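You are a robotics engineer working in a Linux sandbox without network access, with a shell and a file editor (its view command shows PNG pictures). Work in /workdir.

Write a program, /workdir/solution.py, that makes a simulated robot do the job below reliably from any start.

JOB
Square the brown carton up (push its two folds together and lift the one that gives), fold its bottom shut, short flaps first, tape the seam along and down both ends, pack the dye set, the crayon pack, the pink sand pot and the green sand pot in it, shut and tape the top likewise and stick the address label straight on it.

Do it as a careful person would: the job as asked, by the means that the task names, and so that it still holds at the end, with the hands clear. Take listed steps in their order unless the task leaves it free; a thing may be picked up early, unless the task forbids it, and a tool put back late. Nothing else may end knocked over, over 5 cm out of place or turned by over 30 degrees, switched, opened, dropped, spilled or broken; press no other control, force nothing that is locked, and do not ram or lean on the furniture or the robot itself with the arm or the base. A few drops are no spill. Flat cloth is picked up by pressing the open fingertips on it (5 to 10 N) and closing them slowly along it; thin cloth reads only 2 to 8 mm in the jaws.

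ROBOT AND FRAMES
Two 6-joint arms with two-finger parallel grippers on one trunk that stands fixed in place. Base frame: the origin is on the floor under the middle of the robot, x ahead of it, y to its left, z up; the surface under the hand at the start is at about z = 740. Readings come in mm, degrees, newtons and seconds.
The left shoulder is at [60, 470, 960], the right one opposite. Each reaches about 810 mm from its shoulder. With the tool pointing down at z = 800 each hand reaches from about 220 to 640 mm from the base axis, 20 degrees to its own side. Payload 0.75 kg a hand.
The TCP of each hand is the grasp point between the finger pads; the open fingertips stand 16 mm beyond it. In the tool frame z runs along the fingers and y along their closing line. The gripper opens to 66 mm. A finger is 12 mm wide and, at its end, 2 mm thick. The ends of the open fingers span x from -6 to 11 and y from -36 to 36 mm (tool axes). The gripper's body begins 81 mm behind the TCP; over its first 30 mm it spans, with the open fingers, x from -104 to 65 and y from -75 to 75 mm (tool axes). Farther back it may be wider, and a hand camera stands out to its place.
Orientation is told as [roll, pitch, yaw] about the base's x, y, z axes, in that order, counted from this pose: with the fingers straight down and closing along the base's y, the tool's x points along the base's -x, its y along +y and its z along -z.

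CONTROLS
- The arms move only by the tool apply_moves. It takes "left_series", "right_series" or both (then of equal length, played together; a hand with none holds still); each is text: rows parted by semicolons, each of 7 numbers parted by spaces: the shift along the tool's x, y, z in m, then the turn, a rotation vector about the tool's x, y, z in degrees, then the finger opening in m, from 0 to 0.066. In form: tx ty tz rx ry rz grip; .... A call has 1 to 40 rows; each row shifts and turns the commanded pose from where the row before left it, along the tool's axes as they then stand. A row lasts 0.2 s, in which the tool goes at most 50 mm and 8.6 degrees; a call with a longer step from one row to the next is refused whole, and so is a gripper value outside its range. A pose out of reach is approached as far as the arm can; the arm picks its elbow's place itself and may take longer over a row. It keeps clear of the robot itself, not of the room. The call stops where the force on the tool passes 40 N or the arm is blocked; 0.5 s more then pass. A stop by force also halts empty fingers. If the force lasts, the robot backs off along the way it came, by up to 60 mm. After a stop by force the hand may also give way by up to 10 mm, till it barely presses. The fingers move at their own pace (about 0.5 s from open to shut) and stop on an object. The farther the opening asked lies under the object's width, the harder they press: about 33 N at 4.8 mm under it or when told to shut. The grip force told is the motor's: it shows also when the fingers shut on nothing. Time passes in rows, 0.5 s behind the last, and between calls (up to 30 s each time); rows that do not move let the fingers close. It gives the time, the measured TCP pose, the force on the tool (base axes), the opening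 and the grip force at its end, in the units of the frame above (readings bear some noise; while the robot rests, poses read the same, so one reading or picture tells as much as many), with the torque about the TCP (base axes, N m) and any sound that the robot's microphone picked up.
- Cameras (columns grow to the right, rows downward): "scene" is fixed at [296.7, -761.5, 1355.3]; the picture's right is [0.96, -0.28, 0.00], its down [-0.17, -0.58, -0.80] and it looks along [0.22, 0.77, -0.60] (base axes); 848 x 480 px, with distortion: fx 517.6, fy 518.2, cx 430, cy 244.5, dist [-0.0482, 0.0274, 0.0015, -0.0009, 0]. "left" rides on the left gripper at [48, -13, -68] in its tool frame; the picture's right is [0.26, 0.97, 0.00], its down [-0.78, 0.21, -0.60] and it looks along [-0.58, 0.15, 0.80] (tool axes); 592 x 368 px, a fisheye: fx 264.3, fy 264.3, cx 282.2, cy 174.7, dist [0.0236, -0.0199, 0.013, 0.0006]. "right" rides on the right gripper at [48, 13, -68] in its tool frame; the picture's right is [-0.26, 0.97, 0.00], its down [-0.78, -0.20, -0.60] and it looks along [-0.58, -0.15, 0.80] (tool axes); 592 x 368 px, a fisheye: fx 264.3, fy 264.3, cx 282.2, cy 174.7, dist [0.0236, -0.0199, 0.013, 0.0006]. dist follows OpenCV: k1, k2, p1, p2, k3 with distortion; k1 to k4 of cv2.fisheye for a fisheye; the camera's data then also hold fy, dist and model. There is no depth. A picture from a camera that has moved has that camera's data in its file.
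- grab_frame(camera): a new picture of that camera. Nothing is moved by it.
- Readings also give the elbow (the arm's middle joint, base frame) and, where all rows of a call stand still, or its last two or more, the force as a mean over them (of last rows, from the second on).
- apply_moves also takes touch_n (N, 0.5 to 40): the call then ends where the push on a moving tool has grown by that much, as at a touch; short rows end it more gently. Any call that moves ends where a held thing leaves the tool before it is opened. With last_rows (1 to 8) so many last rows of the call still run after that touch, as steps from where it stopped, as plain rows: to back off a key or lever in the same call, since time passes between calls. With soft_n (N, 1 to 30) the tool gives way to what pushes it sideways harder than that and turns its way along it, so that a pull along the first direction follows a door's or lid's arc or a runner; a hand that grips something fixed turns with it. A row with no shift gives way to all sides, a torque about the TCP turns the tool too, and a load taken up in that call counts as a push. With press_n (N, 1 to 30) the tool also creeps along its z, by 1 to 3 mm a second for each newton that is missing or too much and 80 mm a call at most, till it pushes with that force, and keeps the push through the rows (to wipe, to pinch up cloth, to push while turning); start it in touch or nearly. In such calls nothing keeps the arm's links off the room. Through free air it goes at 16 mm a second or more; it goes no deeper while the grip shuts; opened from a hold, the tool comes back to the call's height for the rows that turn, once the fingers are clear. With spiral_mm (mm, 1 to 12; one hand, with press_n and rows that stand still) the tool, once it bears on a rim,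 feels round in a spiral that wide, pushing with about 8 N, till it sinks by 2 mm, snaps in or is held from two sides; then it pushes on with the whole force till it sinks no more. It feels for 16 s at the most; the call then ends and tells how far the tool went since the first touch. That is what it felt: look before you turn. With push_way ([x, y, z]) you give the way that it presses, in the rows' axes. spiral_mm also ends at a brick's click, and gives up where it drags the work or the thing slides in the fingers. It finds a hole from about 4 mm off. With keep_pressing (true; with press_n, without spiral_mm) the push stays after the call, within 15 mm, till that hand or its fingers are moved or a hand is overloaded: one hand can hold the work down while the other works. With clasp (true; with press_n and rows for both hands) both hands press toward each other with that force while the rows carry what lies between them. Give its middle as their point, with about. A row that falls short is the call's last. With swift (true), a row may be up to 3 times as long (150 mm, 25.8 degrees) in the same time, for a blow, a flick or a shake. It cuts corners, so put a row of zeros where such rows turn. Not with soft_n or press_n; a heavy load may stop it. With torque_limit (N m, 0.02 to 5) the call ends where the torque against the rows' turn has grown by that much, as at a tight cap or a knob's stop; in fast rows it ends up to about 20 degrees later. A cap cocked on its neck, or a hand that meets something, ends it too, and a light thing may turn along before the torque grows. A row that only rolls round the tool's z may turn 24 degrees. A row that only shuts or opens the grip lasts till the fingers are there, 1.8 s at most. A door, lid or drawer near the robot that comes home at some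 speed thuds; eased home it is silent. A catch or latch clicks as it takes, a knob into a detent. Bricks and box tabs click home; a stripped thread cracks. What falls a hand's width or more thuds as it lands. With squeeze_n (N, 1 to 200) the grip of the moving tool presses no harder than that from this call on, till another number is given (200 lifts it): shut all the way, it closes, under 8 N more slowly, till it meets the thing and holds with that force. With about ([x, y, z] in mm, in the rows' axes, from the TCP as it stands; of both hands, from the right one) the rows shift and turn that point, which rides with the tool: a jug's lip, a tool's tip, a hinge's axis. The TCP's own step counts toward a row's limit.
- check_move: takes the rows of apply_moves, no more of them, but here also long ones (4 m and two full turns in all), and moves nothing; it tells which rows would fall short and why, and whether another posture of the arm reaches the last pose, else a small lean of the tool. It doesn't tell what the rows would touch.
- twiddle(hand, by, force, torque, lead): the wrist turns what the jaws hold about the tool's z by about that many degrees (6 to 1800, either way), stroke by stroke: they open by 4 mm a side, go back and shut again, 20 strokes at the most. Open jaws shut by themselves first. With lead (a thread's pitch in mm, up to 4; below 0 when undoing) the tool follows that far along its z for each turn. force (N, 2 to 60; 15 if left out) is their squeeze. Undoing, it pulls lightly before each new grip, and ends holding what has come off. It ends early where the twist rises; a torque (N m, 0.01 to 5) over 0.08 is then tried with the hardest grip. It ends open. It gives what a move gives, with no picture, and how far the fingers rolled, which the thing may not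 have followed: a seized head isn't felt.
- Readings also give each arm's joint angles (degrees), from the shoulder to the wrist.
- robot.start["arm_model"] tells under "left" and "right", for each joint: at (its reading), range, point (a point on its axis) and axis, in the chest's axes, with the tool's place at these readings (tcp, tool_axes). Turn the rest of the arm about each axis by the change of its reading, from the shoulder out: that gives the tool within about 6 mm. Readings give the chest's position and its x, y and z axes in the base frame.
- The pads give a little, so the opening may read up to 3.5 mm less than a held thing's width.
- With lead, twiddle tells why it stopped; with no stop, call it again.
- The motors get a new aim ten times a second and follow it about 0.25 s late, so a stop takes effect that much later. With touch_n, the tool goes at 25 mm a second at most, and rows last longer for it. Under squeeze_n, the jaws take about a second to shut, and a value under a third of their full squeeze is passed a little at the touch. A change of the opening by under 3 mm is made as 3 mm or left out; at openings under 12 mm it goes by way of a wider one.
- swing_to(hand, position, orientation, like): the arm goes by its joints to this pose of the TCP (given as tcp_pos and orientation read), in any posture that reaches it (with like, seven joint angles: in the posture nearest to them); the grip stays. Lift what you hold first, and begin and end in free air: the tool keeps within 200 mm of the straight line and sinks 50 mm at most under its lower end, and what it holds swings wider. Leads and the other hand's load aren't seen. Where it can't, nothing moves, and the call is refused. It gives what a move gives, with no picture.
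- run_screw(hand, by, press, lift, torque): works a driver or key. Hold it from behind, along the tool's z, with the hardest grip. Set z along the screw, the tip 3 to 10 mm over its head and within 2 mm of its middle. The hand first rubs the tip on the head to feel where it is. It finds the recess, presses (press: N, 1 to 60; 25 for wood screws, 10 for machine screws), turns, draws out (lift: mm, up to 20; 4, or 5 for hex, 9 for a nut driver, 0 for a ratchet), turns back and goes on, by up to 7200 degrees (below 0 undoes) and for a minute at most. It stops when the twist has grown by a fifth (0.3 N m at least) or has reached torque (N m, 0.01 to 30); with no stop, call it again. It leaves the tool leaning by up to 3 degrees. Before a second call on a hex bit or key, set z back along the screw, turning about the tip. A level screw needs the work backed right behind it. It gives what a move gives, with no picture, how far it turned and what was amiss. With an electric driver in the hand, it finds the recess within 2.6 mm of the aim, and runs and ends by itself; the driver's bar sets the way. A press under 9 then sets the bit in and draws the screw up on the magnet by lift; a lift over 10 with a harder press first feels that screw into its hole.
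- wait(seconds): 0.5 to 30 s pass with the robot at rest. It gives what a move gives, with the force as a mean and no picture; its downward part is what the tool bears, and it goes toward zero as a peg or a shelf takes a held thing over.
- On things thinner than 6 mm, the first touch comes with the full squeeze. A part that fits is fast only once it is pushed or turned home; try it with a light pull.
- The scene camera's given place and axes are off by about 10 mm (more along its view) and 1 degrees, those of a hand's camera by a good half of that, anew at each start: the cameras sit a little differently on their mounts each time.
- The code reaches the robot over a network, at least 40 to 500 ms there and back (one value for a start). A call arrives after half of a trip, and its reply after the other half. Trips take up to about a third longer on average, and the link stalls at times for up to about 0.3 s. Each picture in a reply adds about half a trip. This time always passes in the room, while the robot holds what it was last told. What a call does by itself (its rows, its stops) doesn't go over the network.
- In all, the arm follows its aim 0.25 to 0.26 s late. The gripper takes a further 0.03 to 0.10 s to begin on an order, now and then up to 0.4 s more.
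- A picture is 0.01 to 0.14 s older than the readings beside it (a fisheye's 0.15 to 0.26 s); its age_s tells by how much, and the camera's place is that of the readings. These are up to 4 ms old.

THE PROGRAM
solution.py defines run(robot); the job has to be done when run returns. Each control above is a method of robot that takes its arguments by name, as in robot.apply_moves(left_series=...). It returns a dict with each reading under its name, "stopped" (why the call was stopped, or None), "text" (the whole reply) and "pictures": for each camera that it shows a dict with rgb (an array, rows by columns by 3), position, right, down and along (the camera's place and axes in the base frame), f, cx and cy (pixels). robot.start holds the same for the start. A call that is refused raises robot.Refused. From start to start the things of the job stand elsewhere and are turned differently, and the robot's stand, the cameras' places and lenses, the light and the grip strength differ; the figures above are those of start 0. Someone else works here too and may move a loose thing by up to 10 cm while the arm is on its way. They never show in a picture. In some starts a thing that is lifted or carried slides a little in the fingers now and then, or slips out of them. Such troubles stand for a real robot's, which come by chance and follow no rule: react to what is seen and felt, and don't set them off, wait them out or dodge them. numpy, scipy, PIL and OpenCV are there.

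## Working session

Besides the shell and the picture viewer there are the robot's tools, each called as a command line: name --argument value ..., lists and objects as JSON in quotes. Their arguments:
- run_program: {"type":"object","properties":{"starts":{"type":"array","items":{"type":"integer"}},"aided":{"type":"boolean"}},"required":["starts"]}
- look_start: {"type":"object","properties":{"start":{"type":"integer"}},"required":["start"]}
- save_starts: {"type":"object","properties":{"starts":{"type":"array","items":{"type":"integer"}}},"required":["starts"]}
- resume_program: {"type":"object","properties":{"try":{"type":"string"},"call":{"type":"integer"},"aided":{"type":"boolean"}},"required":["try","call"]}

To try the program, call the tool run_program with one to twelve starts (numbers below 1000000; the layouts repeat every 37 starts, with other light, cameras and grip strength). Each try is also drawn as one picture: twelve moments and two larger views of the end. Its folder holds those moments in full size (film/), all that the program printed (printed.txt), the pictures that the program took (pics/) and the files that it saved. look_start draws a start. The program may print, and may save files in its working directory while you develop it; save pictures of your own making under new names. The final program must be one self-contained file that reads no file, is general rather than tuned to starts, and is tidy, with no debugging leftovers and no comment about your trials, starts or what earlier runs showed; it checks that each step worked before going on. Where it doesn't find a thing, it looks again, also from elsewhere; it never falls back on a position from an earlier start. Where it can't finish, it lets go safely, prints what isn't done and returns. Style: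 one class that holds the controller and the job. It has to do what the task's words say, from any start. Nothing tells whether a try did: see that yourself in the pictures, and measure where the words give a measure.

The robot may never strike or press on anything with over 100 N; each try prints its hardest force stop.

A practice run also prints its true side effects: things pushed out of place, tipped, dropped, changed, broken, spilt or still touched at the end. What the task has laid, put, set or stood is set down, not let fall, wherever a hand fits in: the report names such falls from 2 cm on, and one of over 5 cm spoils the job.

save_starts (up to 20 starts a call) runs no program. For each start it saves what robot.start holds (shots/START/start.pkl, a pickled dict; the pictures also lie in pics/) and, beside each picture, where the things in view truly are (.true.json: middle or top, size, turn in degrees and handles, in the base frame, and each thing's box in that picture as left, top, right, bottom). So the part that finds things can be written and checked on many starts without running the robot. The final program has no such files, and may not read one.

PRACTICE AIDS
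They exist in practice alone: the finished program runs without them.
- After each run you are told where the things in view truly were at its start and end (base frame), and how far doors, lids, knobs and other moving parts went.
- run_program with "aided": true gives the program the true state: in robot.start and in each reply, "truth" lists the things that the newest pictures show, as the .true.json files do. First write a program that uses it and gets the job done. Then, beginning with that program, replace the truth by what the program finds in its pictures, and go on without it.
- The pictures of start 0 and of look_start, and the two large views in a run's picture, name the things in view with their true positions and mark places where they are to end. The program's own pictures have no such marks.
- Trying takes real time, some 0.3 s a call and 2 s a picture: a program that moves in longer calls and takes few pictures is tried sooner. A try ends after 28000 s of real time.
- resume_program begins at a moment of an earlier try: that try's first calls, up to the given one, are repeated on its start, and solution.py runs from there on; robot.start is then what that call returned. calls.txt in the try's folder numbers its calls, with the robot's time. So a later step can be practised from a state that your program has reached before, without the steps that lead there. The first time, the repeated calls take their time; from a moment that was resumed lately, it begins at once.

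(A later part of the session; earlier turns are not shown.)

View /workdir/runs/003_start26/film.png

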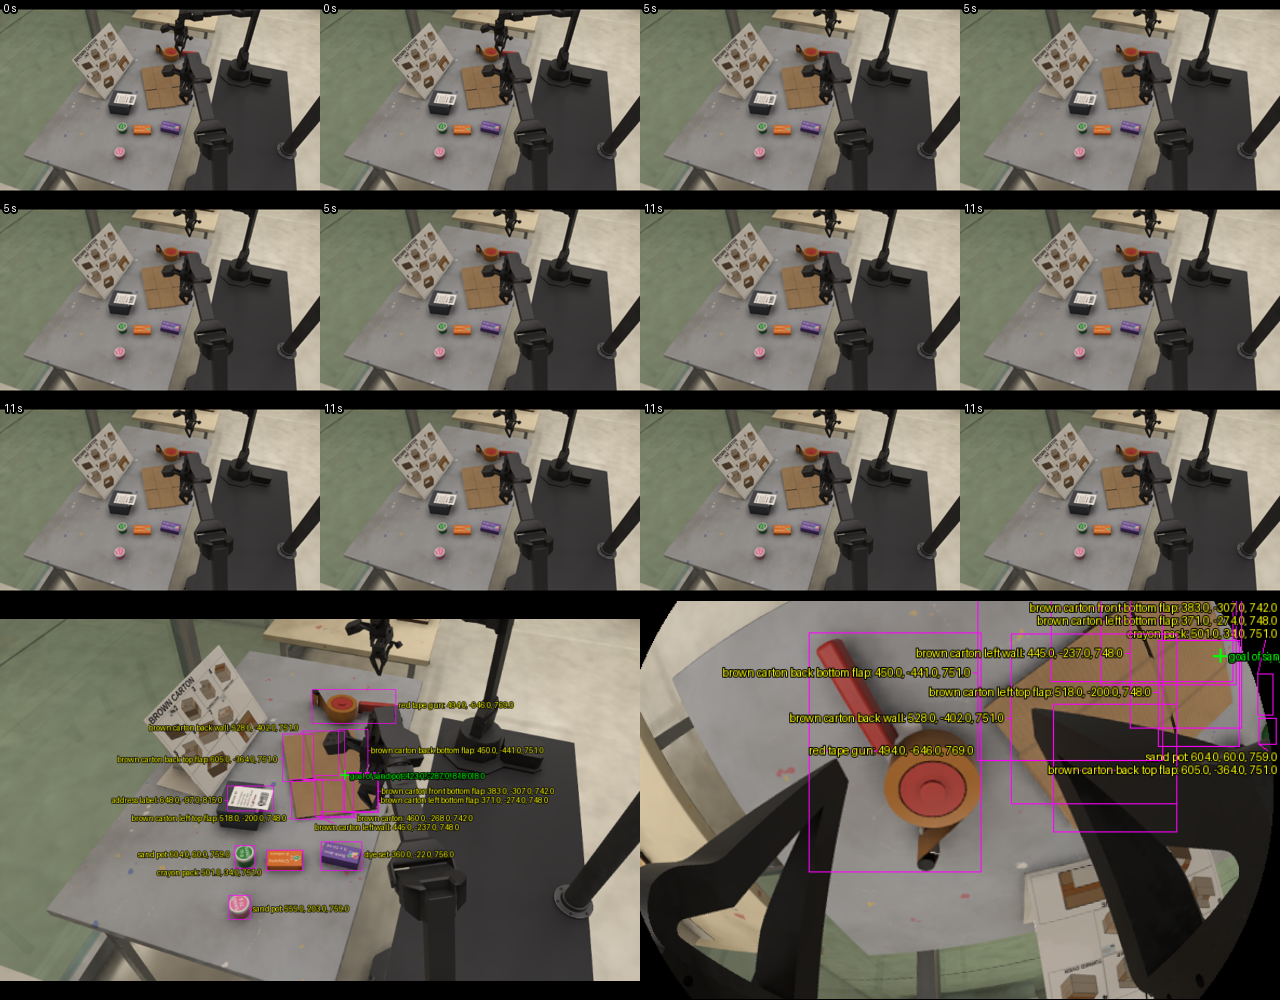

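```bash
cd /workdir; cat > lib.py <<'E'
import numpy as np, time, os, pickle, cv2
from scipy.spatial.transform import Rotation as Rot
np.set_printoptions(precision=1,suppress=True,linewidth=200)
R0=np.diag([-1.,1,-1])
def V(*a): return np.array(a,float)
X,Y,Z=np.eye(3)
def unit(v): return np.asarray(v,float)/np.linalg.norm(v)
def ori(o): return Rot.from_euler('xyz',o,degrees=True).as_matrix()@R0
def rpy(R): return Rot.from_matrix(R@R0).as_euler('xyz',degrees=True)
def rot(ax,deg): return Rot.from_rotvec(unit(ax)*np.radians(deg)).as_matrix()
def rvec(R): return np.degrees(Rot.from_matrix(R).as_rotvec())
def frame(z,y=None,x=None):
    z=unit(z)
    if y is not None:
        x=unit(np.cross(y,z)); y=np.cross(z,x)
    else:
        y=unit(np.cross(z,x)); x=np.cross(y,z)
    return np.column_stack([x,y,z])
LIM=np.array([[-175,175],[-104,70],[2,178],[-175,175],[-105,126],[-175,175]],float)
def ik(h,p,R,flip=False):
    """joint angles (6) ; None when out of reach"""
    if h=='left':
        M=np.diag([1.,-1,1]); p=M@p; R=M@R@M
    w=p-200*R[:,2]-V(60,-470,960)
    q1=np.degrees(np.arctan2(w[1],w[0])); r=np.hypot(w[0],w[1]); d=np.hypot(r,w[2])
    a,b=305.94,300
    if d>a+b-0.5: return None
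    el=np.degrees(np.arccos((d*d-a*a-b*b)/(2*a*b)))
    up=np.degrees(np.arctan2(r,w[2]))-np.degrees(np.arccos((a*a+d*d-b*b)/(2*a*d)))
    q2=up-11.31; q3=el+11.31
    F=rot(Z,q1)@rot(Y,q2+q3)
    e=Rot.from_matrix(F.T@R).as_euler('ZYZ',degrees=True)
    if flip: e=V((e[0]+360)%360-180,-e[1],(e[2]+360)%360-180)
    return V(q1,q2,q3,*e)
def fk(h,q):
    F=rot(Z,q[0])@rot(Y,q[1]); e=V(60,-470,960)+F@V(60,0,300)
    F=F@rot(Y,q[2]); w=e+F@V(0,0,300)
    R=F@rot(Z,q[3])@rot(Y,q[4])@rot(Z,q[5]); p=w+200*R[:,2]
    if h=='left':
        M=np.diag([1.,-1,1]); return M@p,M@R@M,M@e,M@w
    return p,R,e,w
CAM={'right':(V(48,13,-68),V(-.26,.97,0),V(-.58,-.15,.8)),'left':(V(48,-13,-68),V(.26,.97,0),V(-.58,.15,.8))}
def cam_axes(c): return np.array([c['right'],c['down'],c['along']],float)
def project(c,P):
    q=(np.atleast_2d(P)-np.array(c['position']))@cam_axes(c).T
    K=np.array([[c['f'],0,c['cx']],[0,c['fy'],c['cy']],[0,0,1.]]);d=np.array(c['dist'],float)
    if c['model']=='fisheye':
        r=np.hypot(q[:,0],q[:,1])+1e-9; t=np.arctan2(r,q[:,2]); td=t*(1+d[0]*t**2+d[1]*t**4+d[2]*t**6+d[3]*t**8)
        return np.column_stack([c['cx']+c['f']*td*q[:,0]/r,c['cy']+c['fy']*td*q[:,1]/r])
    return cv2.projectPoints(q,np.zeros(3),np.zeros(3),K,d)[0][:,0]
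def rays(c,uv):
    uv=np.atleast_2d(np.array(uv,float));d=np.array(c['dist'],float)
    if c['model']=='fisheye':
        x=(uv[:,0]-c['cx'])/c['f'];y=(uv[:,1]-c['cy'])/c['fy'];td=np.hypot(x,y)+1e-9;t=td.copy()
        for _ in range(8): t=td/(1+d[0]*t**2+d[1]*t**4+d[2]*t**6+d[3]*t**8)
        q=np.column_stack([np.sin(t)*x/td,np.sin(t)*y/td,np.cos(t)])
    else:
        K=np.array([[c['f'],0,c['cx']],[0,c['fy'],c['cy']],[0,0,1.]])
        n=cv2.undistortPoints(uv[:,None],K,d)[:,0];q=np.column_stack([n,np.ones(len(n))]);q/=np.linalg.norm(q,axis=1)[:,None]
    return q@cam_axes(c)
def on_plane(c,uv,z):
    r=rays(c,uv);p=np.array(c['position']);return p+r*((z-p[2])/r[:,2])[:,None]
H=('left','right')
class Dev:
    def __init__(s,robot):
        s.robot=robot; s.r=robot.start; s.n=0; s.log=[]
        s.cmd={h:s.pose(h) for h in H}; s.grip={h:66. for h in H}; s.T={}; s.note(s.r)
    def note(s,r):
        for t in r.get('truth',[]) : s.T[t['name']]=t
    def pose(s,h): return V(*s.r[h+'_tcp_pos']),ori(s.r[h+'_orientation'])
    def force(s,h): return V(*s.r[h+'_wrist_force'])
    def q(s,h): return np.delete(V(*s.r[h+'_joint angles']),2)
    def call(s,name,**kw):
        r=getattr(s.robot,name)(**kw); s.n+=1; s.note(r)
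        if 'left_tcp_pos' in r: s.r=r
        return r
    def show(s,hs=H,tag=''):
        for h in hs:
            print(f"[{s.n}] t={s.r['time_s']} {tag} {h[0]} p={s.pose(h)[0]} e={s.pose(h)[0]-s.cmd[h][0]} eo={rvec(s.pose(h)[1]@s.cmd[h][1].T)} F={s.force(h)} M={s.r[h+'_ft_torque']} g={s.r[h+'_grip_width']}/{s.r[h+'_grasp_force']}", s.r['stopped'] or '', s.r.get('sound',''))
    def path(s,step=30,turn=7,hold=0,quiet=False,**kw):
        """left=/right= lists of (p,R[,grip]) played together"""
        hs=[h for h in H if h in kw]; W={h:kw.pop(h) for h in hs}
        pts={h:[] for h in hs}; cur={h:(*s.cmd[h],s.grip[h]) for h in hs}
        for i in range(len(W[hs[0]])):
            nx={h:tuple(W[h][i][k] if k<len(W[h][i]) and W[h][i][k] is not None else cur[h][k] for k in range(3)) for h in hs}
            n=max(1,int(np.ceil(max(max(np.linalg.norm(nx[h][0]-cur[h][0])/step,np.linalg.norm(rvec(cur[h][1].T@nx[h][1]))/turn) for h in hs)-1e-6)))
            for h in hs:
                rv=np.radians(rvec(cur[h][1].T@nx[h][1]))
                for k in range(1,n+1): pts[h].append((cur[h][0]+(nx[h][0]-cur[h][0])*k/n,cur[h][1]@Rot.from_rotvec(rv*k/n).as_matrix(),nx[h][2]))
            cur=nx
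        for h in hs: pts[h]+=[pts[h][-1]]*hold
        for a in range(0,len(pts[hs[0]]),40):
            ser={}
            for h in hs:
                rows=[];p,R=s.cmd[h]
                for p1,R1,g in pts[h][a:a+40]:
                    rows.append(' '.join('%.6f'%v for v in [*(R.T@(p1-p)/1000),*rvec(R.T@R1),g/1000])); p,R=p1,R1
                ser[h+'_series']=';'.join(rows); s.cmd[h]=(p,R); s.grip[h]=g
            r=s.call('apply_moves',**ser,**kw)
            if not quiet: s.show(hs)
            extra=[k for k in r if not any(k.startswith(x) for x in('left_','right_','chest','left joints','right joints')) and k not in('stopped','text','time_s','truth','pictures')]
            if extra: print('    ',{k:r[k] for k in extra})
            if r['stopped'] or 'press_n' in kw or 'soft_n' in kw:
                for h in hs: s.cmd[h]=s.pose(h)
                if r['stopped']: return r
        return r
    def go(s,h,p=None,R=None,g=None,**kw): return s.path(**{h:[(p,R,g)]},**kw)
    def by(s,h,d,**kw): return s.go(h,s.cmd[h][0]+V(*d),**kw)
    def settle(s,h,p,n=2,tol=1.5):
        for i in range(n):
            e=p-s.pose(h)[0]
            if np.linalg.norm(e)<tol: break
            s.by(h,e)
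    def pic(s,cam,tag=None):
        r=s.call('grab_frame',camera=cam); c=r['pictures'][cam]
        name=f'{s.n:03d}_{cam}'+('_'+tag if tag else '')
        pickle.dump((c,r.get('truth'),{k:v for k,v in s.r.items() if k not in('pictures','truth')}),open(name+'.pkl','wb'))
        return c
    def carton(s):
        o=[]
        for k,t in s.T.items():
            if k.startswith('brown carton ') and 'now' in t: o.append(f"{''.join(w[0] for w in k.split()[2:])}={t['now']:.0f}")
        t=s.T.get('brown carton',{}); print('    carton',t.get('centre'),t.get('yaw'),t.get('tilt'),' '.join(sorted(o)))
    def save(s,name):
        pickle.dump({k:v for k,v in s.__dict__.items() if k not in('robot',)},open(f'/workdir/st/{name}.pkl','wb')); print('SAVED',name,'call',s.n,os.getcwd())
    def load(s,name):
        s.__dict__.update(pickle.load(open(f'/workdir/st/{name}.pkl','rb')))
E
mkdir -p st
cat > mont.py <<'E'
import sys,glob
from PIL import Image,ImageDraw
# mont.py out cols width files...
out,cols,w=sys.argv[1],int(sys.argv[2]),int(sys.argv[3]); fs=sys.argv[4:]
ims=[Image.open(f).convert('RGB') for f in fs]; h=max(int(m.height*w/m.width) for m in ims)
W=Image.new('RGB',(w*cols,h*((len(ims)+cols-1)//cols)))
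for i,(m,f) in enumerate(zip(ims,fs)):
    m=m.resize((w,int(m.height*w/m.width)),Image.LANCZOS); ImageDraw.Draw(m).text((3,3),f.split('/')[-1],fill='yellow'); W.paste(m,((i%cols)*w,(i//cols)*h))
W.save(out)
E
cat > solution.py <<'E'
import sys; sys.path.insert(0,'/workdir')
from lib import *
def run(robot):
    t0=time.time()
    s=Dev(robot); h='right'
    print(s.q(h),ik(h,*s.pose(h)),s.q('left'),ik('left',*s.pose('left')))
    def look(tg,R,d):
        c,rt,al=CAM[h]; a=unit(al+V(.25,0,.2))
        p=tg-R@a*d-R@c
        print(ik(h,p,R))
        s.go(h,p,R,hold=2); print(s.q(h)); s.pic(h)
    s.go(h,V(400,-600,1000),ori([0,0,0]))
    look(V(500,-646,780),ori([0,20,0]),240)
    look(V(590,-640,780),ori([0,20,0]),170)
    look(V(590,-640,780),ori([0,20,-90]),170)
    look(V(590,-640,780),ori([0,-20,-90]),170)
    look(V(490,-646,780),ori([0,-20,-90]),200)
    s.go(h,V(500,-600,1000),ori([0,0,0]))
    look(V(490,-646,780),ori([0,-20,90]),220)
    look(V(590,-640,780),ori([0,-20,90]),170)
    look(V(590,-640,780),ori([0,0,140]),170)
    s.go(h,V(500,-600,1000),ori([0,0,0]))
    look(V(420,-680,780),ori([0,0,0]),170)
    print(time.time()-t0)
E
```

```text
(no output)
```

run_program --starts '[26]' --aided true

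```text
start 26: the program ran to its end; ended at 34 s after 21 calls; force stops 0; side effects: none; picture: runs/004_start26/film.png
truly, at the start (base frame, mm): brown carton middle [460.0, -268.0, 742.0], turned -63.0 degrees; dye set middle [360.0, -22.0, 756.0], turned 2.0 degrees; brown carton inside top [423.0, -287.0, 818.0], turned -63.0 degrees; crayon pack middle [501.0, 34.0, 751.0], turned 17.0 degrees; sand pot middle [555.0, 203.0, 759.0], turned -53.0 degrees; sand pot middle [604.0, 60.0, 759.0], turned 122.0 degrees; address label middle [648.0, -97.0, 815.0], turned -81.0 degrees; brown carton front bottom flap middle [383.0, -307.0, 742.0], turned to 0.0 degrees (shut 90.0, open 0.0); brown carton back bottom flap middle [450.0, -441.0, 751.0], turned to 0.0 degrees (shut 90.0, open 0.0); brown carton left bottom flap middle [371.0, -274.0, 748.0], turned to 0.0 degrees (shut 90.0, open 0.0); brown carton back wall middle [528.0, -402.0, 751.0], turned to 178.0 degrees (shut 90.0, open 0.0); brown carton left wall middle [445.0, -237.0, 748.0], turned to 2.0 degrees (shut 90.0, open 0.0); brown carton front top flap middle [538.0, -230.0, 742.0], turned to 0.0 degrees (shut 90.0, open 0.0); brown carton back top flap middle [605.0, -364.0, 751.0], turned to 0.0 degrees (shut 90.0, open 0.0); brown carton left top flap middle [518.0, -200.0, 748.0], turned to 0.0 degrees (shut 90.0, open 0.0); red tape gun middle [494.0, -646.0, 769.0], turned 10.0 degrees
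truly, at the end (base frame, mm): brown carton middle [460.0, -268.0, 742.0], turned -63.0 degrees; dye set middle [360.0, -22.0, 756.0], turned 2.0 degrees; brown carton inside top [423.0, -287.0, 818.0], turned -63.0 degrees; crayon pack middle [501.0, 34.0, 751.0], turned 17.0 degrees; sand pot middle [555.0, 203.0, 759.0], turned -53.0 degrees; sand pot middle [604.0, 60.0, 759.0], turned 122.0 degrees; address label middle [648.0, -97.0, 815.0], turned -81.0 degrees; red tape gun middle [494.0, -646.0, 769.0], turned 10.0 degrees; brown carton right bottom flap middle [470.0, -471.0, 744.0], turned to -0.0 degrees (shut 90.0, open 0.0); brown carton back bottom flap middle [450.0, -441.0, 751.0], turned to 0.0 degrees (shut 90.0, open 0.0); brown carton back wall middle [528.0, -402.0, 751.0], turned to 178.0 degrees (shut 90.0, open 0.0); brown carton front bottom flap middle [383.0, -307.0, 742.0], turned to 0.0 degrees (shut 90.0, open 0.0); brown carton back top flap middle [605.0, -364.0, 751.0], turned to 0.0 degrees (shut 90.0, open 0.0); brown carton left bottom flap middle [371.0, -274.0, 748.0], turned to 0.0 degrees (shut 90.0, open 0.0); brown carton left wall middle [445.0, -237.0, 748.0], turned to 2.0 degrees (shut 90.0, open 0.0); brown carton left top flap middle [518.0, -200.0, 748.0], turned to 0.0 degrees (shut 90.0, open 0.0)
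truly, parts that move: brown carton front bottom flap turns from 90 (shut) to 0 (open) degrees: 0 at the start, 0 to 0 on the way, 0 at the end; brown carton back bottom flap turns from 90 (shut) to 0 (open) degrees: 0 at the start, 0 to 0 on the way, 0 at the end; brown carton left bottom flap turns from 90 (shut) to 0 (open) degrees: 0 at the start, 0 to 0 on the way, 0 at the end; brown carton back wall turns from 90 (shut) to 0 (open) degrees: 178 at the start, 178 to 178 on the way, 178 at the end; brown carton left wall turns from 90 (shut) to 0 (open) degrees: 2 at the start, 2 to 2 on the way, 2 at the end; brown carton front top flap turns from 90 (shut) to 0 (open) degrees: 0 at the start, 0 to 0 on the way, 0 at the end; brown carton back top flap turns from 90 (shut) to 0 (open) degrees: 0 at the start, 0 to 0 on the way, 0 at the end; brown carton left top flap turns from 90 (shut) to 0 (open) degrees: 0 at the start, 0 to 0 on the way, 0 at the end
  35.9  34.7   0.  110.4  62.8] [ 63.1  35.7  34.9   0.  110.3  62.8]
[1] t=2.4  r p=[ 396.5 -598.3  998.8] e=[-3.5  1.7 -1.2] eo=[ 0.6  0.2 -0.4] F=[-5.3  2.9 -0.8] M=[0.03, 0.16, 0.01] g=65.9/0.2  
[-16.1  46.7  42.8  -5.8 109.7 -17.1]
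[2] t=4.5  r p=[ 528.6 -625.1  937.2] e=[-0.5  0.1  0. ] eo=[ 0.7 -0.1 -0.2] F=[-11.3   3.8  -2.7] M=[0.01, -0.17, 0.03] g=65.9/0.1  
[-16.4  46.8  42.7  -5.2 109.9 -17.3]
None
[4] t=5.8  r p=[ 562.3 -626.6  913.8] e=[-54.6   2.4  45.9] eo=[ 0.3 -1.2 -0.1] F=[-4.8  0.5 -0.7] M=[-0.22, -0.87, 0.11] g=65.9/0.1  
     {'right hand out of reach, approached as far as the arm can': 'row 2 (row 2: the arm is stretched; short by 20.0 mm and 0.0 degrees)'}
[-15.5  63.3  15.   -5.4 119.9 -17.5]
None
[6] t=9.6  r p=[ 541.6 -661.2  899.7] e=[-59.4   5.7  31.8] eo=[1.3 1.3 0.3] F=[12.6 -5.9  0.3] M=[0.02, 0.19, 0.03] g=65.9/0.0  
[-28.5  45.6  52.4  18.   93.6  60.7]
[ -6.9  45.1  59.7 -20.7  73.8  88.7]
[8] t=12.1  r p=[ 542.3 -599.6  899.6] e=[-58.7   4.5  34.9] eo=[1.  1.  0.2] F=[ 9.5 -1.6  0. ] M=[0.06, 0.16, -0.07] g=65.9/0.0  
[ -7.6  31.1  77.9 -20.1  70.5  88.7]
[ -6.8  24.5  91.6 -22.4  63.2  93.2]
[10] t=14.1  r p=[ 446.7 -586.8  926.3] e=[-58.5   4.9  38.3] eo=[ 0.9  0.8 -0.1] F=[ 7.  -0.5 -1.3] M=[0.04, 0.19, -0.07] g=65.9/0.2  
[ -7.5  12.  102.9 -21.1  64.8  91.4]
[12] t=17.8  r p=[ 438.3 -595.  1044.2] e=[-61.7   5.   44.2] eo=[ 0.4 -0.1  0. ] F=[-5.9  2.  -3.1] M=[-0.09, -0.12, -0.04] g=65.9/0.2  
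[ -37.    36.2   68.3   15.9   88.  -129.4]
[13] t=21.6  r p=[ 413.  -706.8  946.8] e=[-59.    5.7  43.3] eo=[ 0.7 -0.2  0. ] F=[-5.6  5.3 -0.6] M=[-0.14, -0.06, -0.07] g=65.9/0.0  
[ -41.1   24.2   80.5   15.6   89.2 -133.3]
[ -27.9   58.6   33.8   17.7   96.9 -117.1]
[15] t=23.6  r p=[ 519.6 -669.7  907.9] e=[-59.4   6.2  43.2] eo=[ 0.6 -0.2  0.2] F=[-7.8  5.2 -1.5] M=[-0.15, -0.1, -0.04] g=65.9/0.1  
[ -30.4   39.9   61.    17.7   89.8 -122.5]
[ -19.    47.2   52.     0.    80.8 -159. ]
[17] t=26.5  r p=[ 526.9 -647.1  905.9] e=[-59.7   4.4  34.1] eo=[ 1.2  1.1 -0.3] F=[10.2 -3.7 -0.1] M=[0.11, 0.13, -0.03] g=65.9/0.1  
[ -21.1   33.    71.3    0.8   77.1 -161. ]
[19] t=31.3  r p=[ 441.8 -599.5 1037.5] e=[-58.2   0.5  37.5] eo=[ 0.8  0.9 -0. ] F=[ 5.5 -1.9 -0.4] M=[-0.07, -0.12, 0.03] g=65.9/0.0  
[-29.3  18.1 103.    0.   59.  -29.3]
[20] t=33.5  r p=[ 357.1 -665.2  918. ] e=[-58.2   3.8  46.2] eo=[ 0.6 -0.2 -0.1] F=[ 1.1 -0.3  1.5] M=[0.06, 0.22, 0.0] g=65.9/0.1  
[-33.6   5.5 111.3   0.6  63.4 -33.9]
59.652841567993164
```

```bash
cd /workdir; d=$(ls -d runs/* | tail -1); echo $d; python3 mont.py v/a.png 3 700 $(ls $d/pics/*_right.png | tail -9)
```

```text
runs/004_start26
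```

View /workdir/v/a.png

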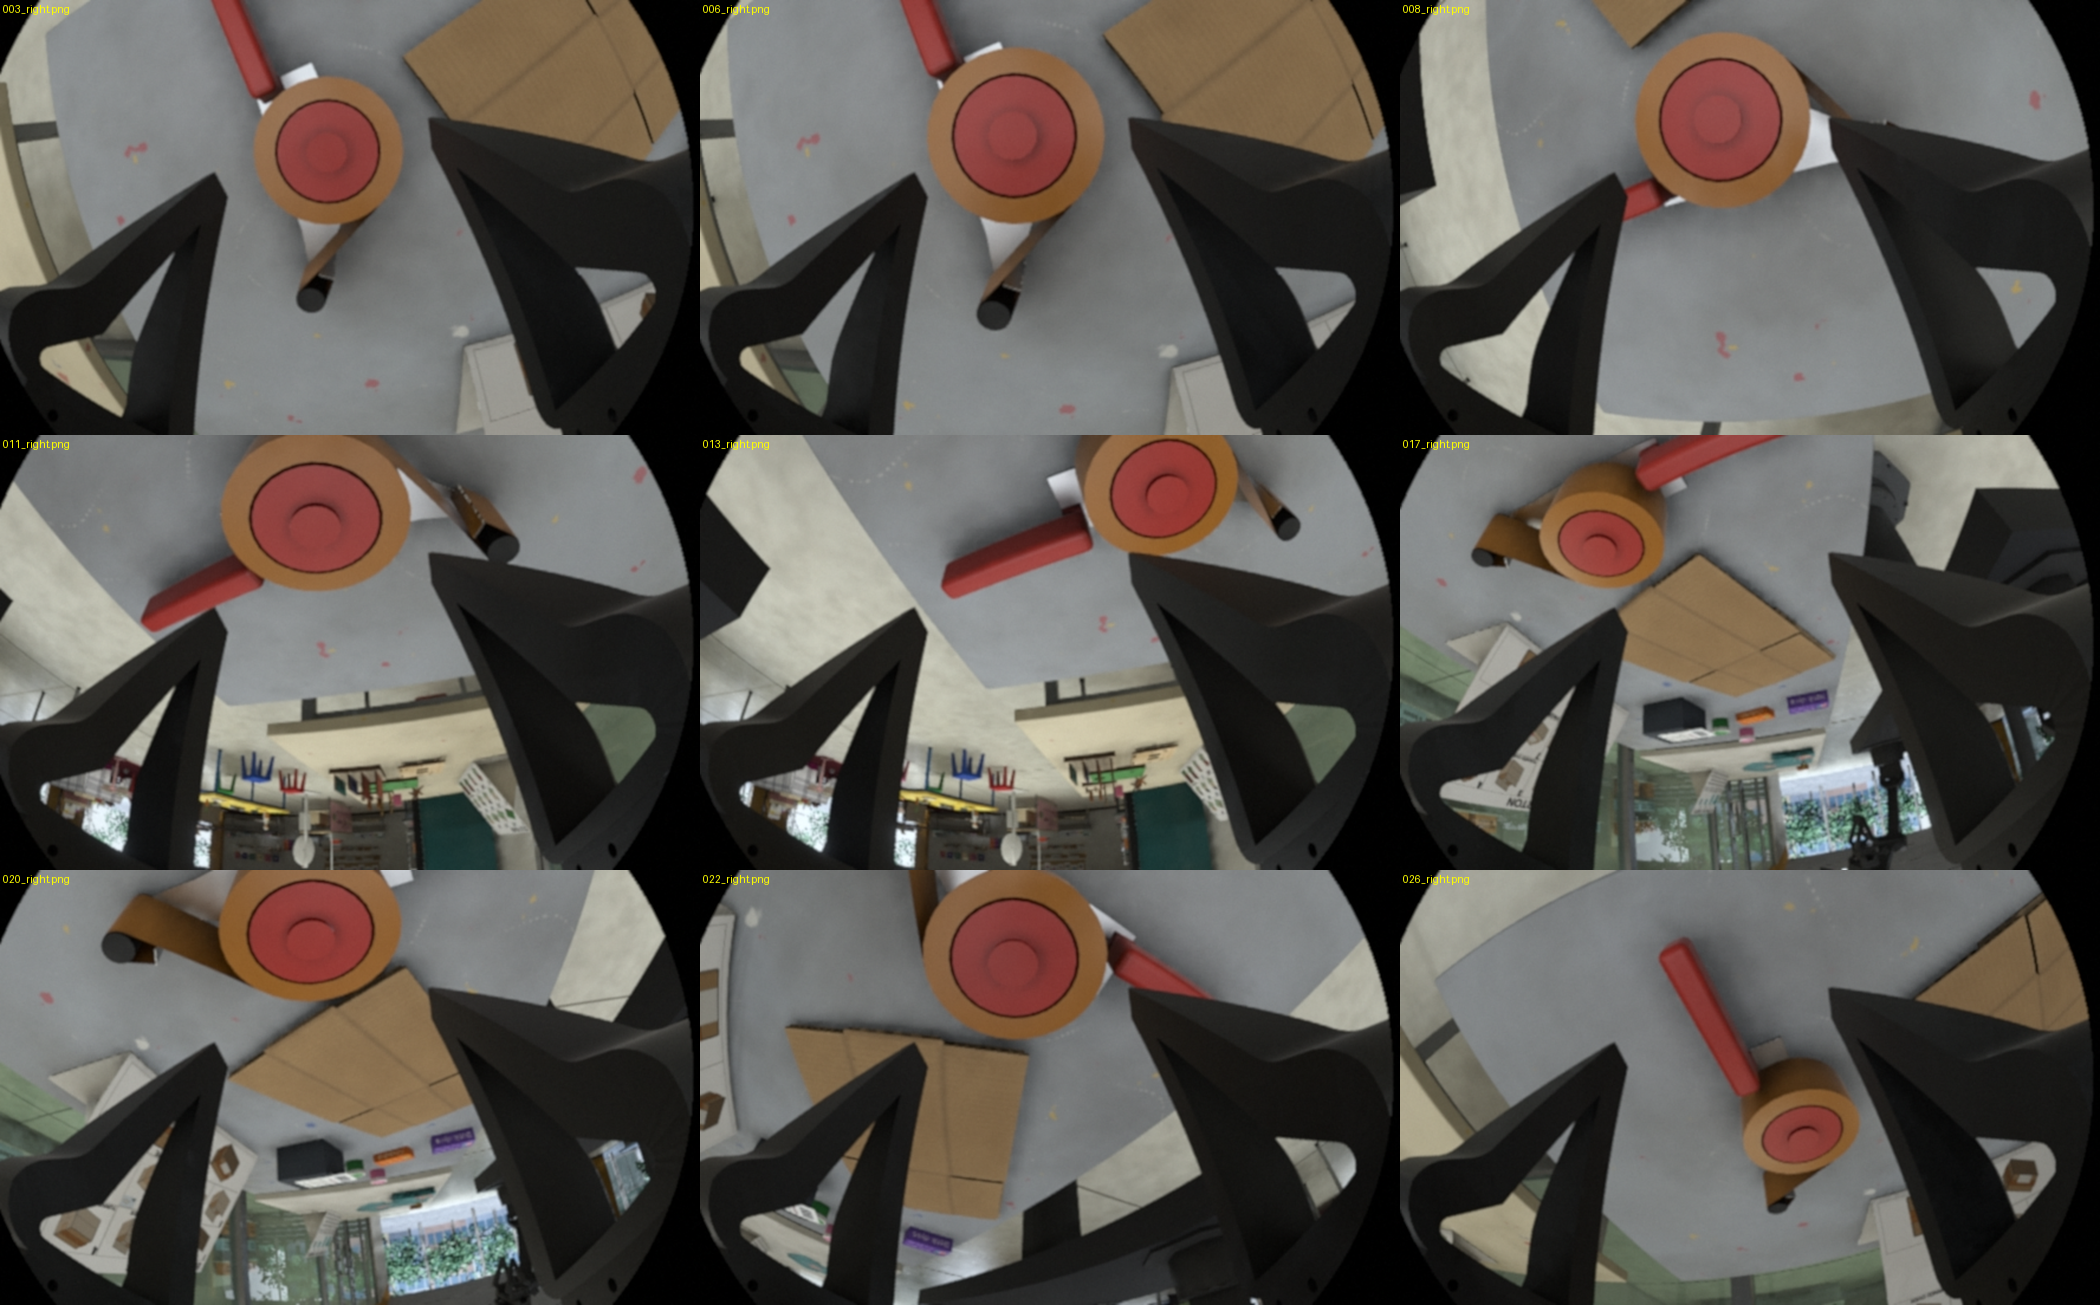

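```bash
cd /workdir; cat > ortho.py <<'E'
from lib import *
def ortho(c,x0,x1,y0,y1,z,s=4,grid=20,org=None,yaw=0):
    xs=np.arange(x0,x1,1/s);ys=np.arange(y1,y0,-1/s);gx,gy=np.meshgrid(xs,ys)
    P=np.column_stack([gx.ravel(),gy.ravel(),np.full(gx.size,z)])
    if org is not None: P=P@rot(Z,yaw).T+V(org[0],org[1],0)
    uv=project(c,P).astype(np.float32)
    im=cv2.remap(c['rgb'],uv[:,0].reshape(gx.shape),uv[:,1].reshape(gx.shape),cv2.INTER_CUBIC)
    im=np.ascontiguousarray(im[...,::-1])
    if grid:
        ov=im.copy()
        for x in np.arange(np.ceil(x0/grid)*grid,x1,grid):
            u=int((x-x0)*s);cv2.line(ov,(u,0),(u,im.shape[0]),(255,255,0),1);cv2.putText(im,str(int(x)),(u+2,12),0,.4,(0,255,255))
        for y in np.arange(np.ceil(y0/grid)*grid,y1,grid):
            v=int((y1-y)*s);cv2.line(ov,(0,v),(im.shape[1],v),(255,255,0),1);cv2.putText(im,str(int(y)),(2,v-2),0,.4,(0,255,255))
        im=cv2.addWeighted(im,.8,ov,.2,0)
    return im
def ld(f): return pickle.load(open(f,'rb'))
E
python3 - <<'E'
from ortho import *
import glob
fs=sorted(glob.glob('runs/004_start26/*.pkl'));print(fs)
a=ortho(ld(fs[0])[0],-180,180,-90,90,795,4,org=(494,-646),yaw=10)
b=ortho(ld(fs[4])[0],-180,180,-90,90,795,4,org=(494,-646),yaw=10)
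cv2.imwrite('v/a.png',np.vstack([a,b]))
ims=[]
for i,(u,v) in [(0,(265,230)),(1,(255,245)),(3,(405,75)),(4,(480,55)),(5,(95,90)),(6,(115,55))]:
    m=ld(fs[i])[0]['rgb'][v-50:v+50,u-50:u+50,::-1]
    ims.append(cv2.resize(m,(600,600),interpolation=cv2.INTER_CUBIC))
cv2.imwrite('v/b.png',np.clip(np.vstack([np.hstack(ims[:3]),np.hstack(ims[3:])])*1.5,0,255).astype(np.uint8))
E
```

```text
['runs/004_start26/003_right.pkl', 'runs/004_start26/005_right.pkl', 'runs/004_start26/007_right.pkl', 'runs/004_start26/009_right.pkl', 'runs/004_start26/011_right.pkl', 'runs/004_start26/014_right.pkl', 'runs/004_start26/016_right.pkl', 'runs/004_start26/018_right.pkl', 'runs/004_start26/021_right.pkl']
```

View /workdir/v/a.png

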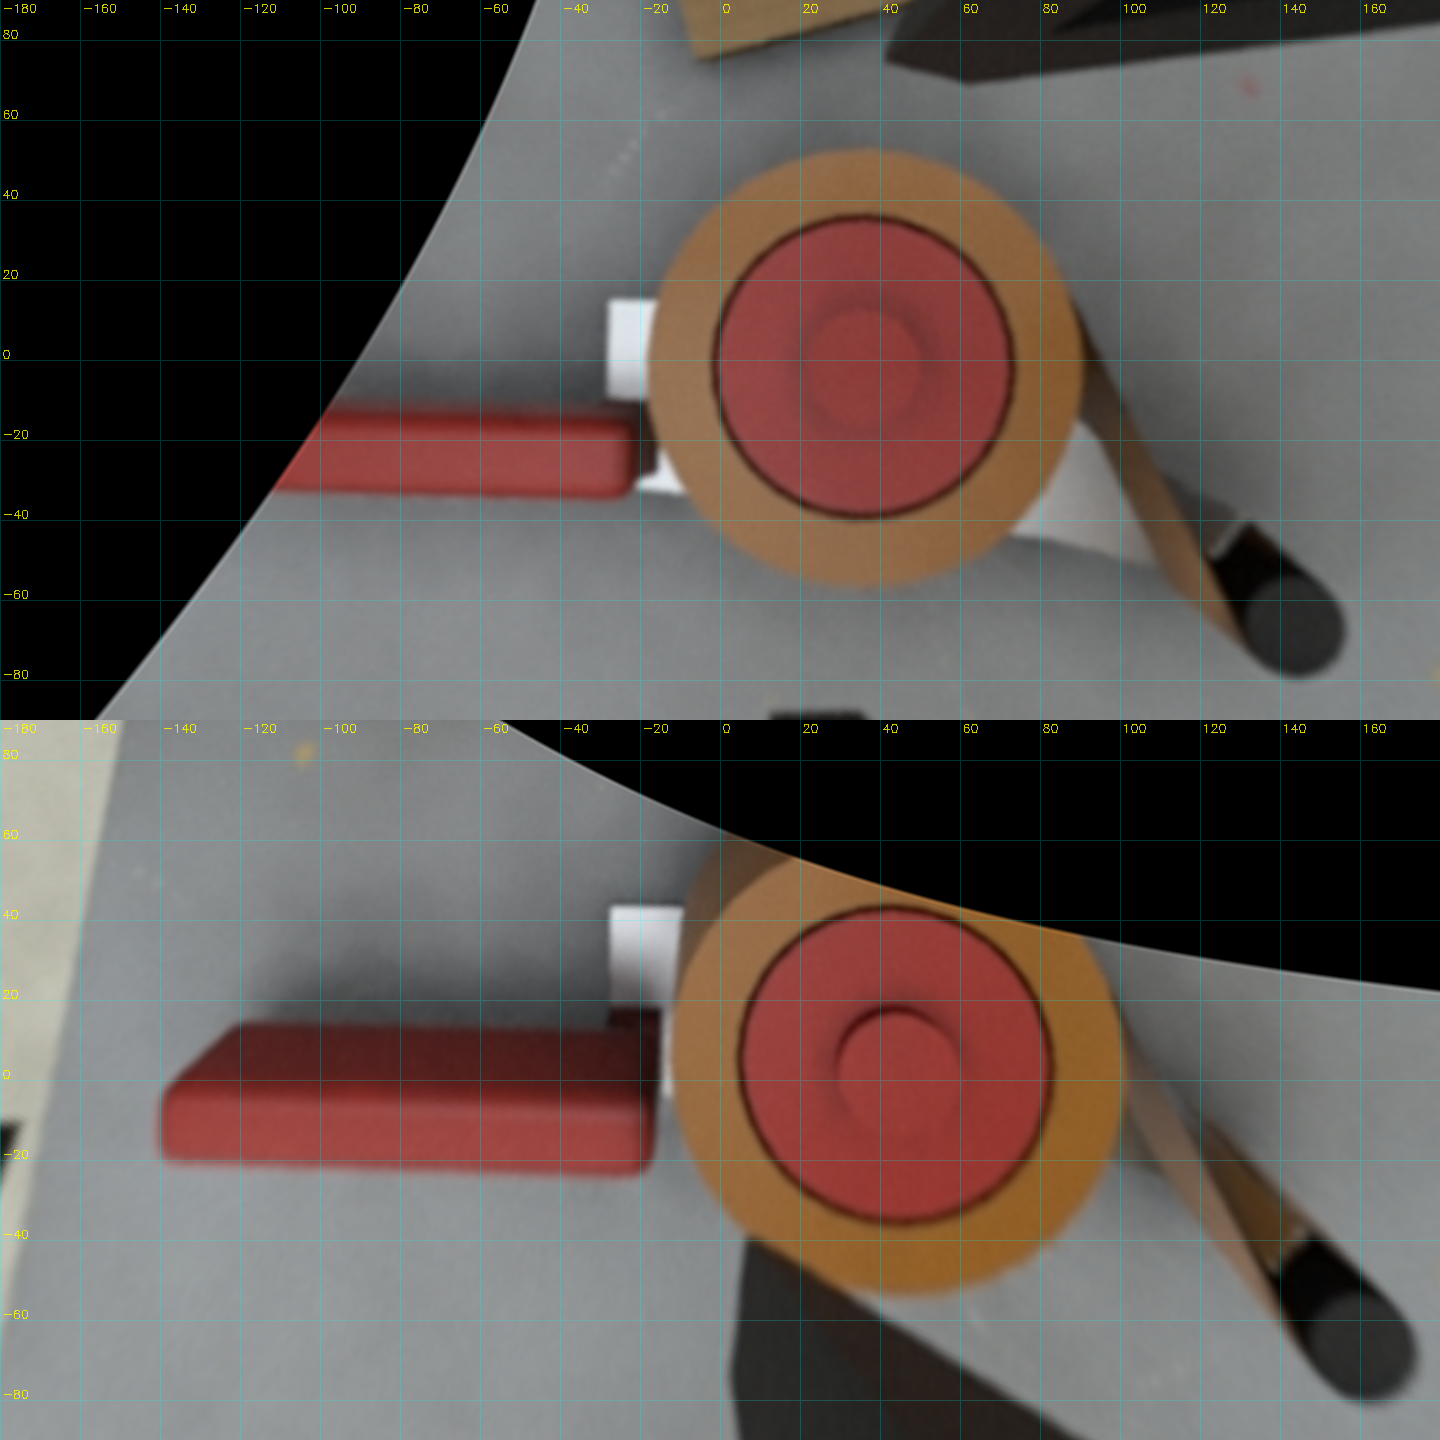

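View /workdir/v/b.png

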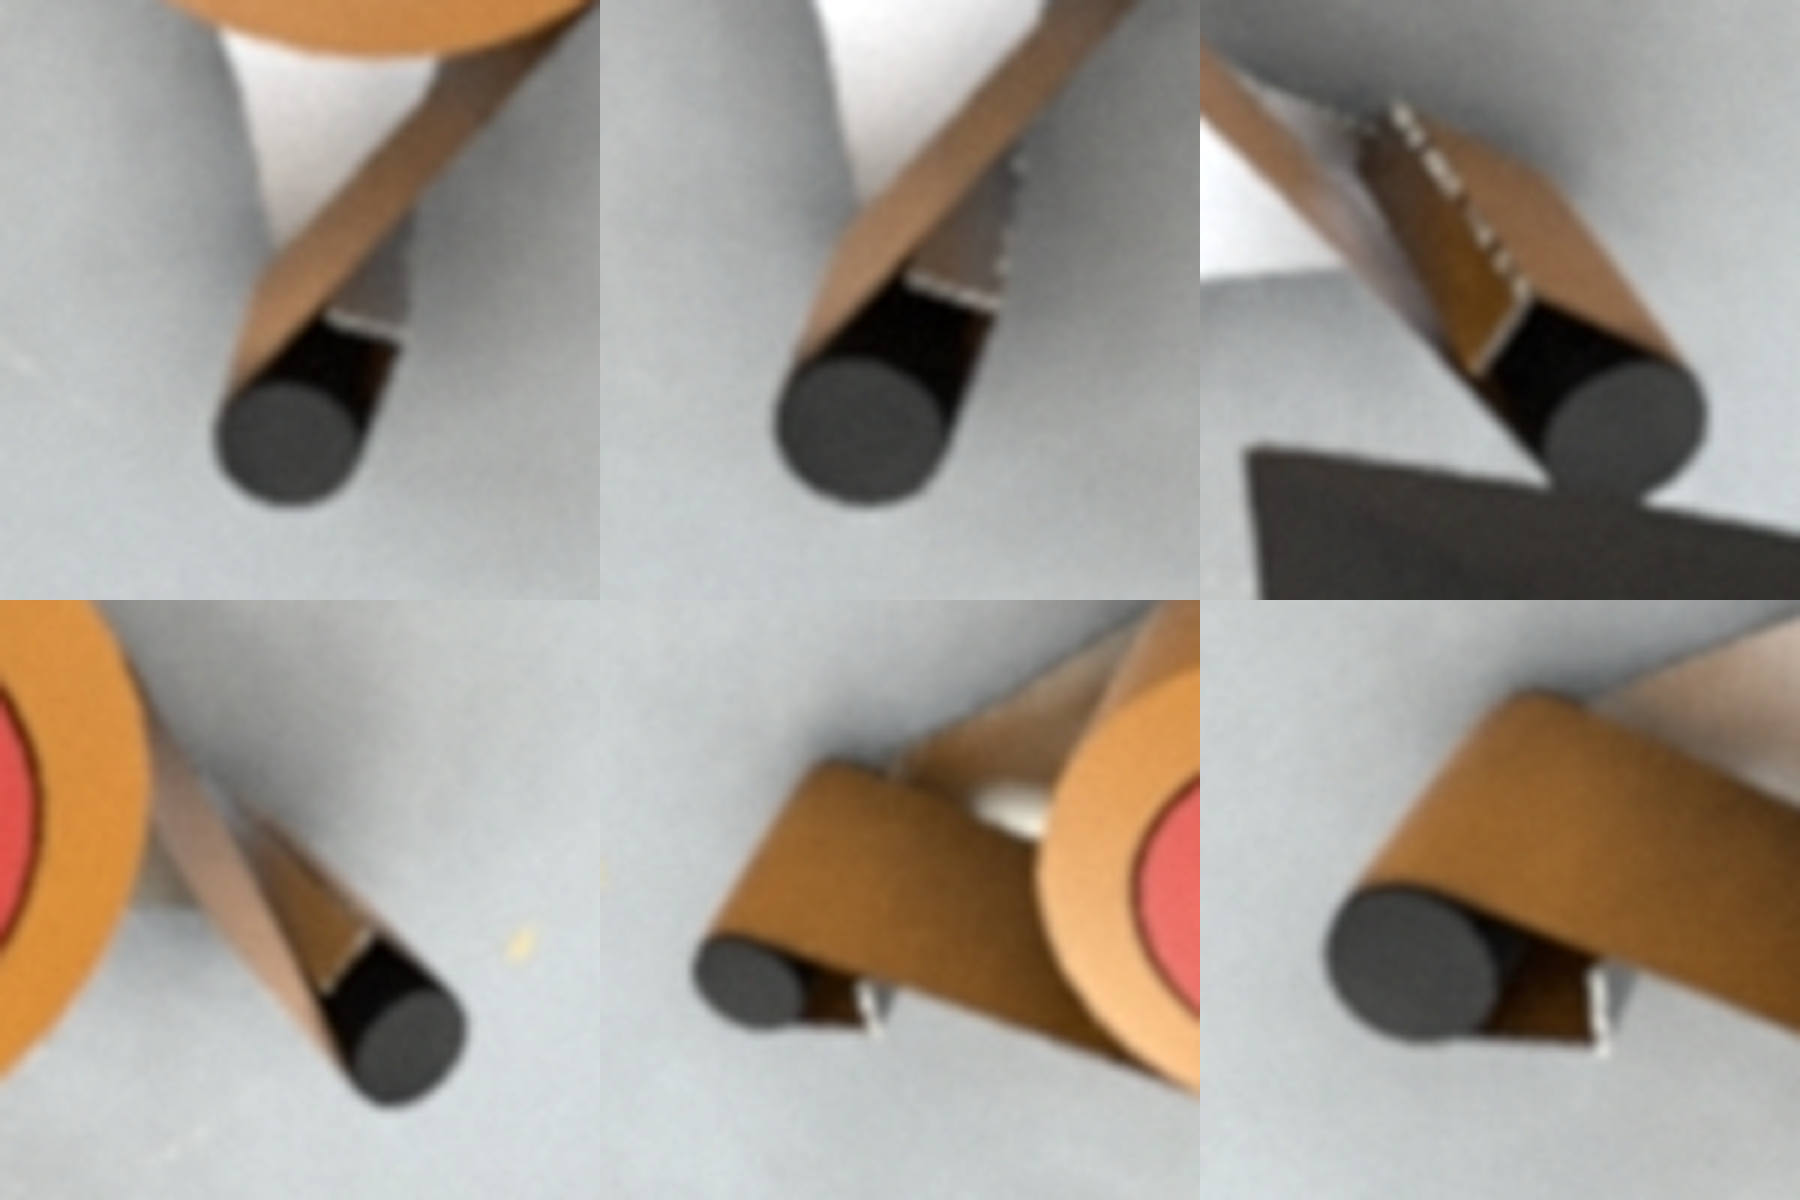

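```bash
cd /workdir
cat > solution.py <<'E'
import sys; sys.path.insert(0,'/workdir')
from lib import *
def run(robot):
    s=Dev(robot)
    t=s.T['brown carton'];C=V(*t['centre']);C[2]=740;yw=np.radians(t['yaw']);a=V(np.cos(yw),np.sin(yw),0);b=np.cross(Z,a)
    def tool(tip,R): return tip-16*R[:,2]
    RL=frame(-Z*np.cos(.35)+a*np.sin(.35),x=-a)
    RR=frame(-Z*np.cos(.7)-a*np.sin(.7),x=a)
    pl=C-135*a;pr=C+285*a
    print(ik('left',tool(pl,RL),RL),ik('right',tool(pr,RR),RR))
    s.path(left=[(tool(pl+Z*150,RL),RL),(tool(pl+Z*40,RL),RL)],right=[(tool(pr+Z*150,RR),RR),(tool(pr+Z*40,RR),RR)],hold=2)
    s.pic('left');s.pic('right');s.pic('scene')
    for k in range(8):
        s.path(left=[(s.cmd['left'][0]-7*Z,)],right=[(s.cmd['right'][0]-7*Z,)])
    s.pic('left');s.pic('right');s.pic('scene')
    s.path(left=[(s.cmd['left'][0]+50*Z,)],right=[(s.cmd['right'][0]+50*Z,)])
    for h in H:
        r=s.by(h,-60*Z,step=4,touch_n=4); print(r['text'][:200])
        s.call('wait',seconds=.5);s.show([h])
        s.by(h,30*Z)
E
```

```text
(no output)
```

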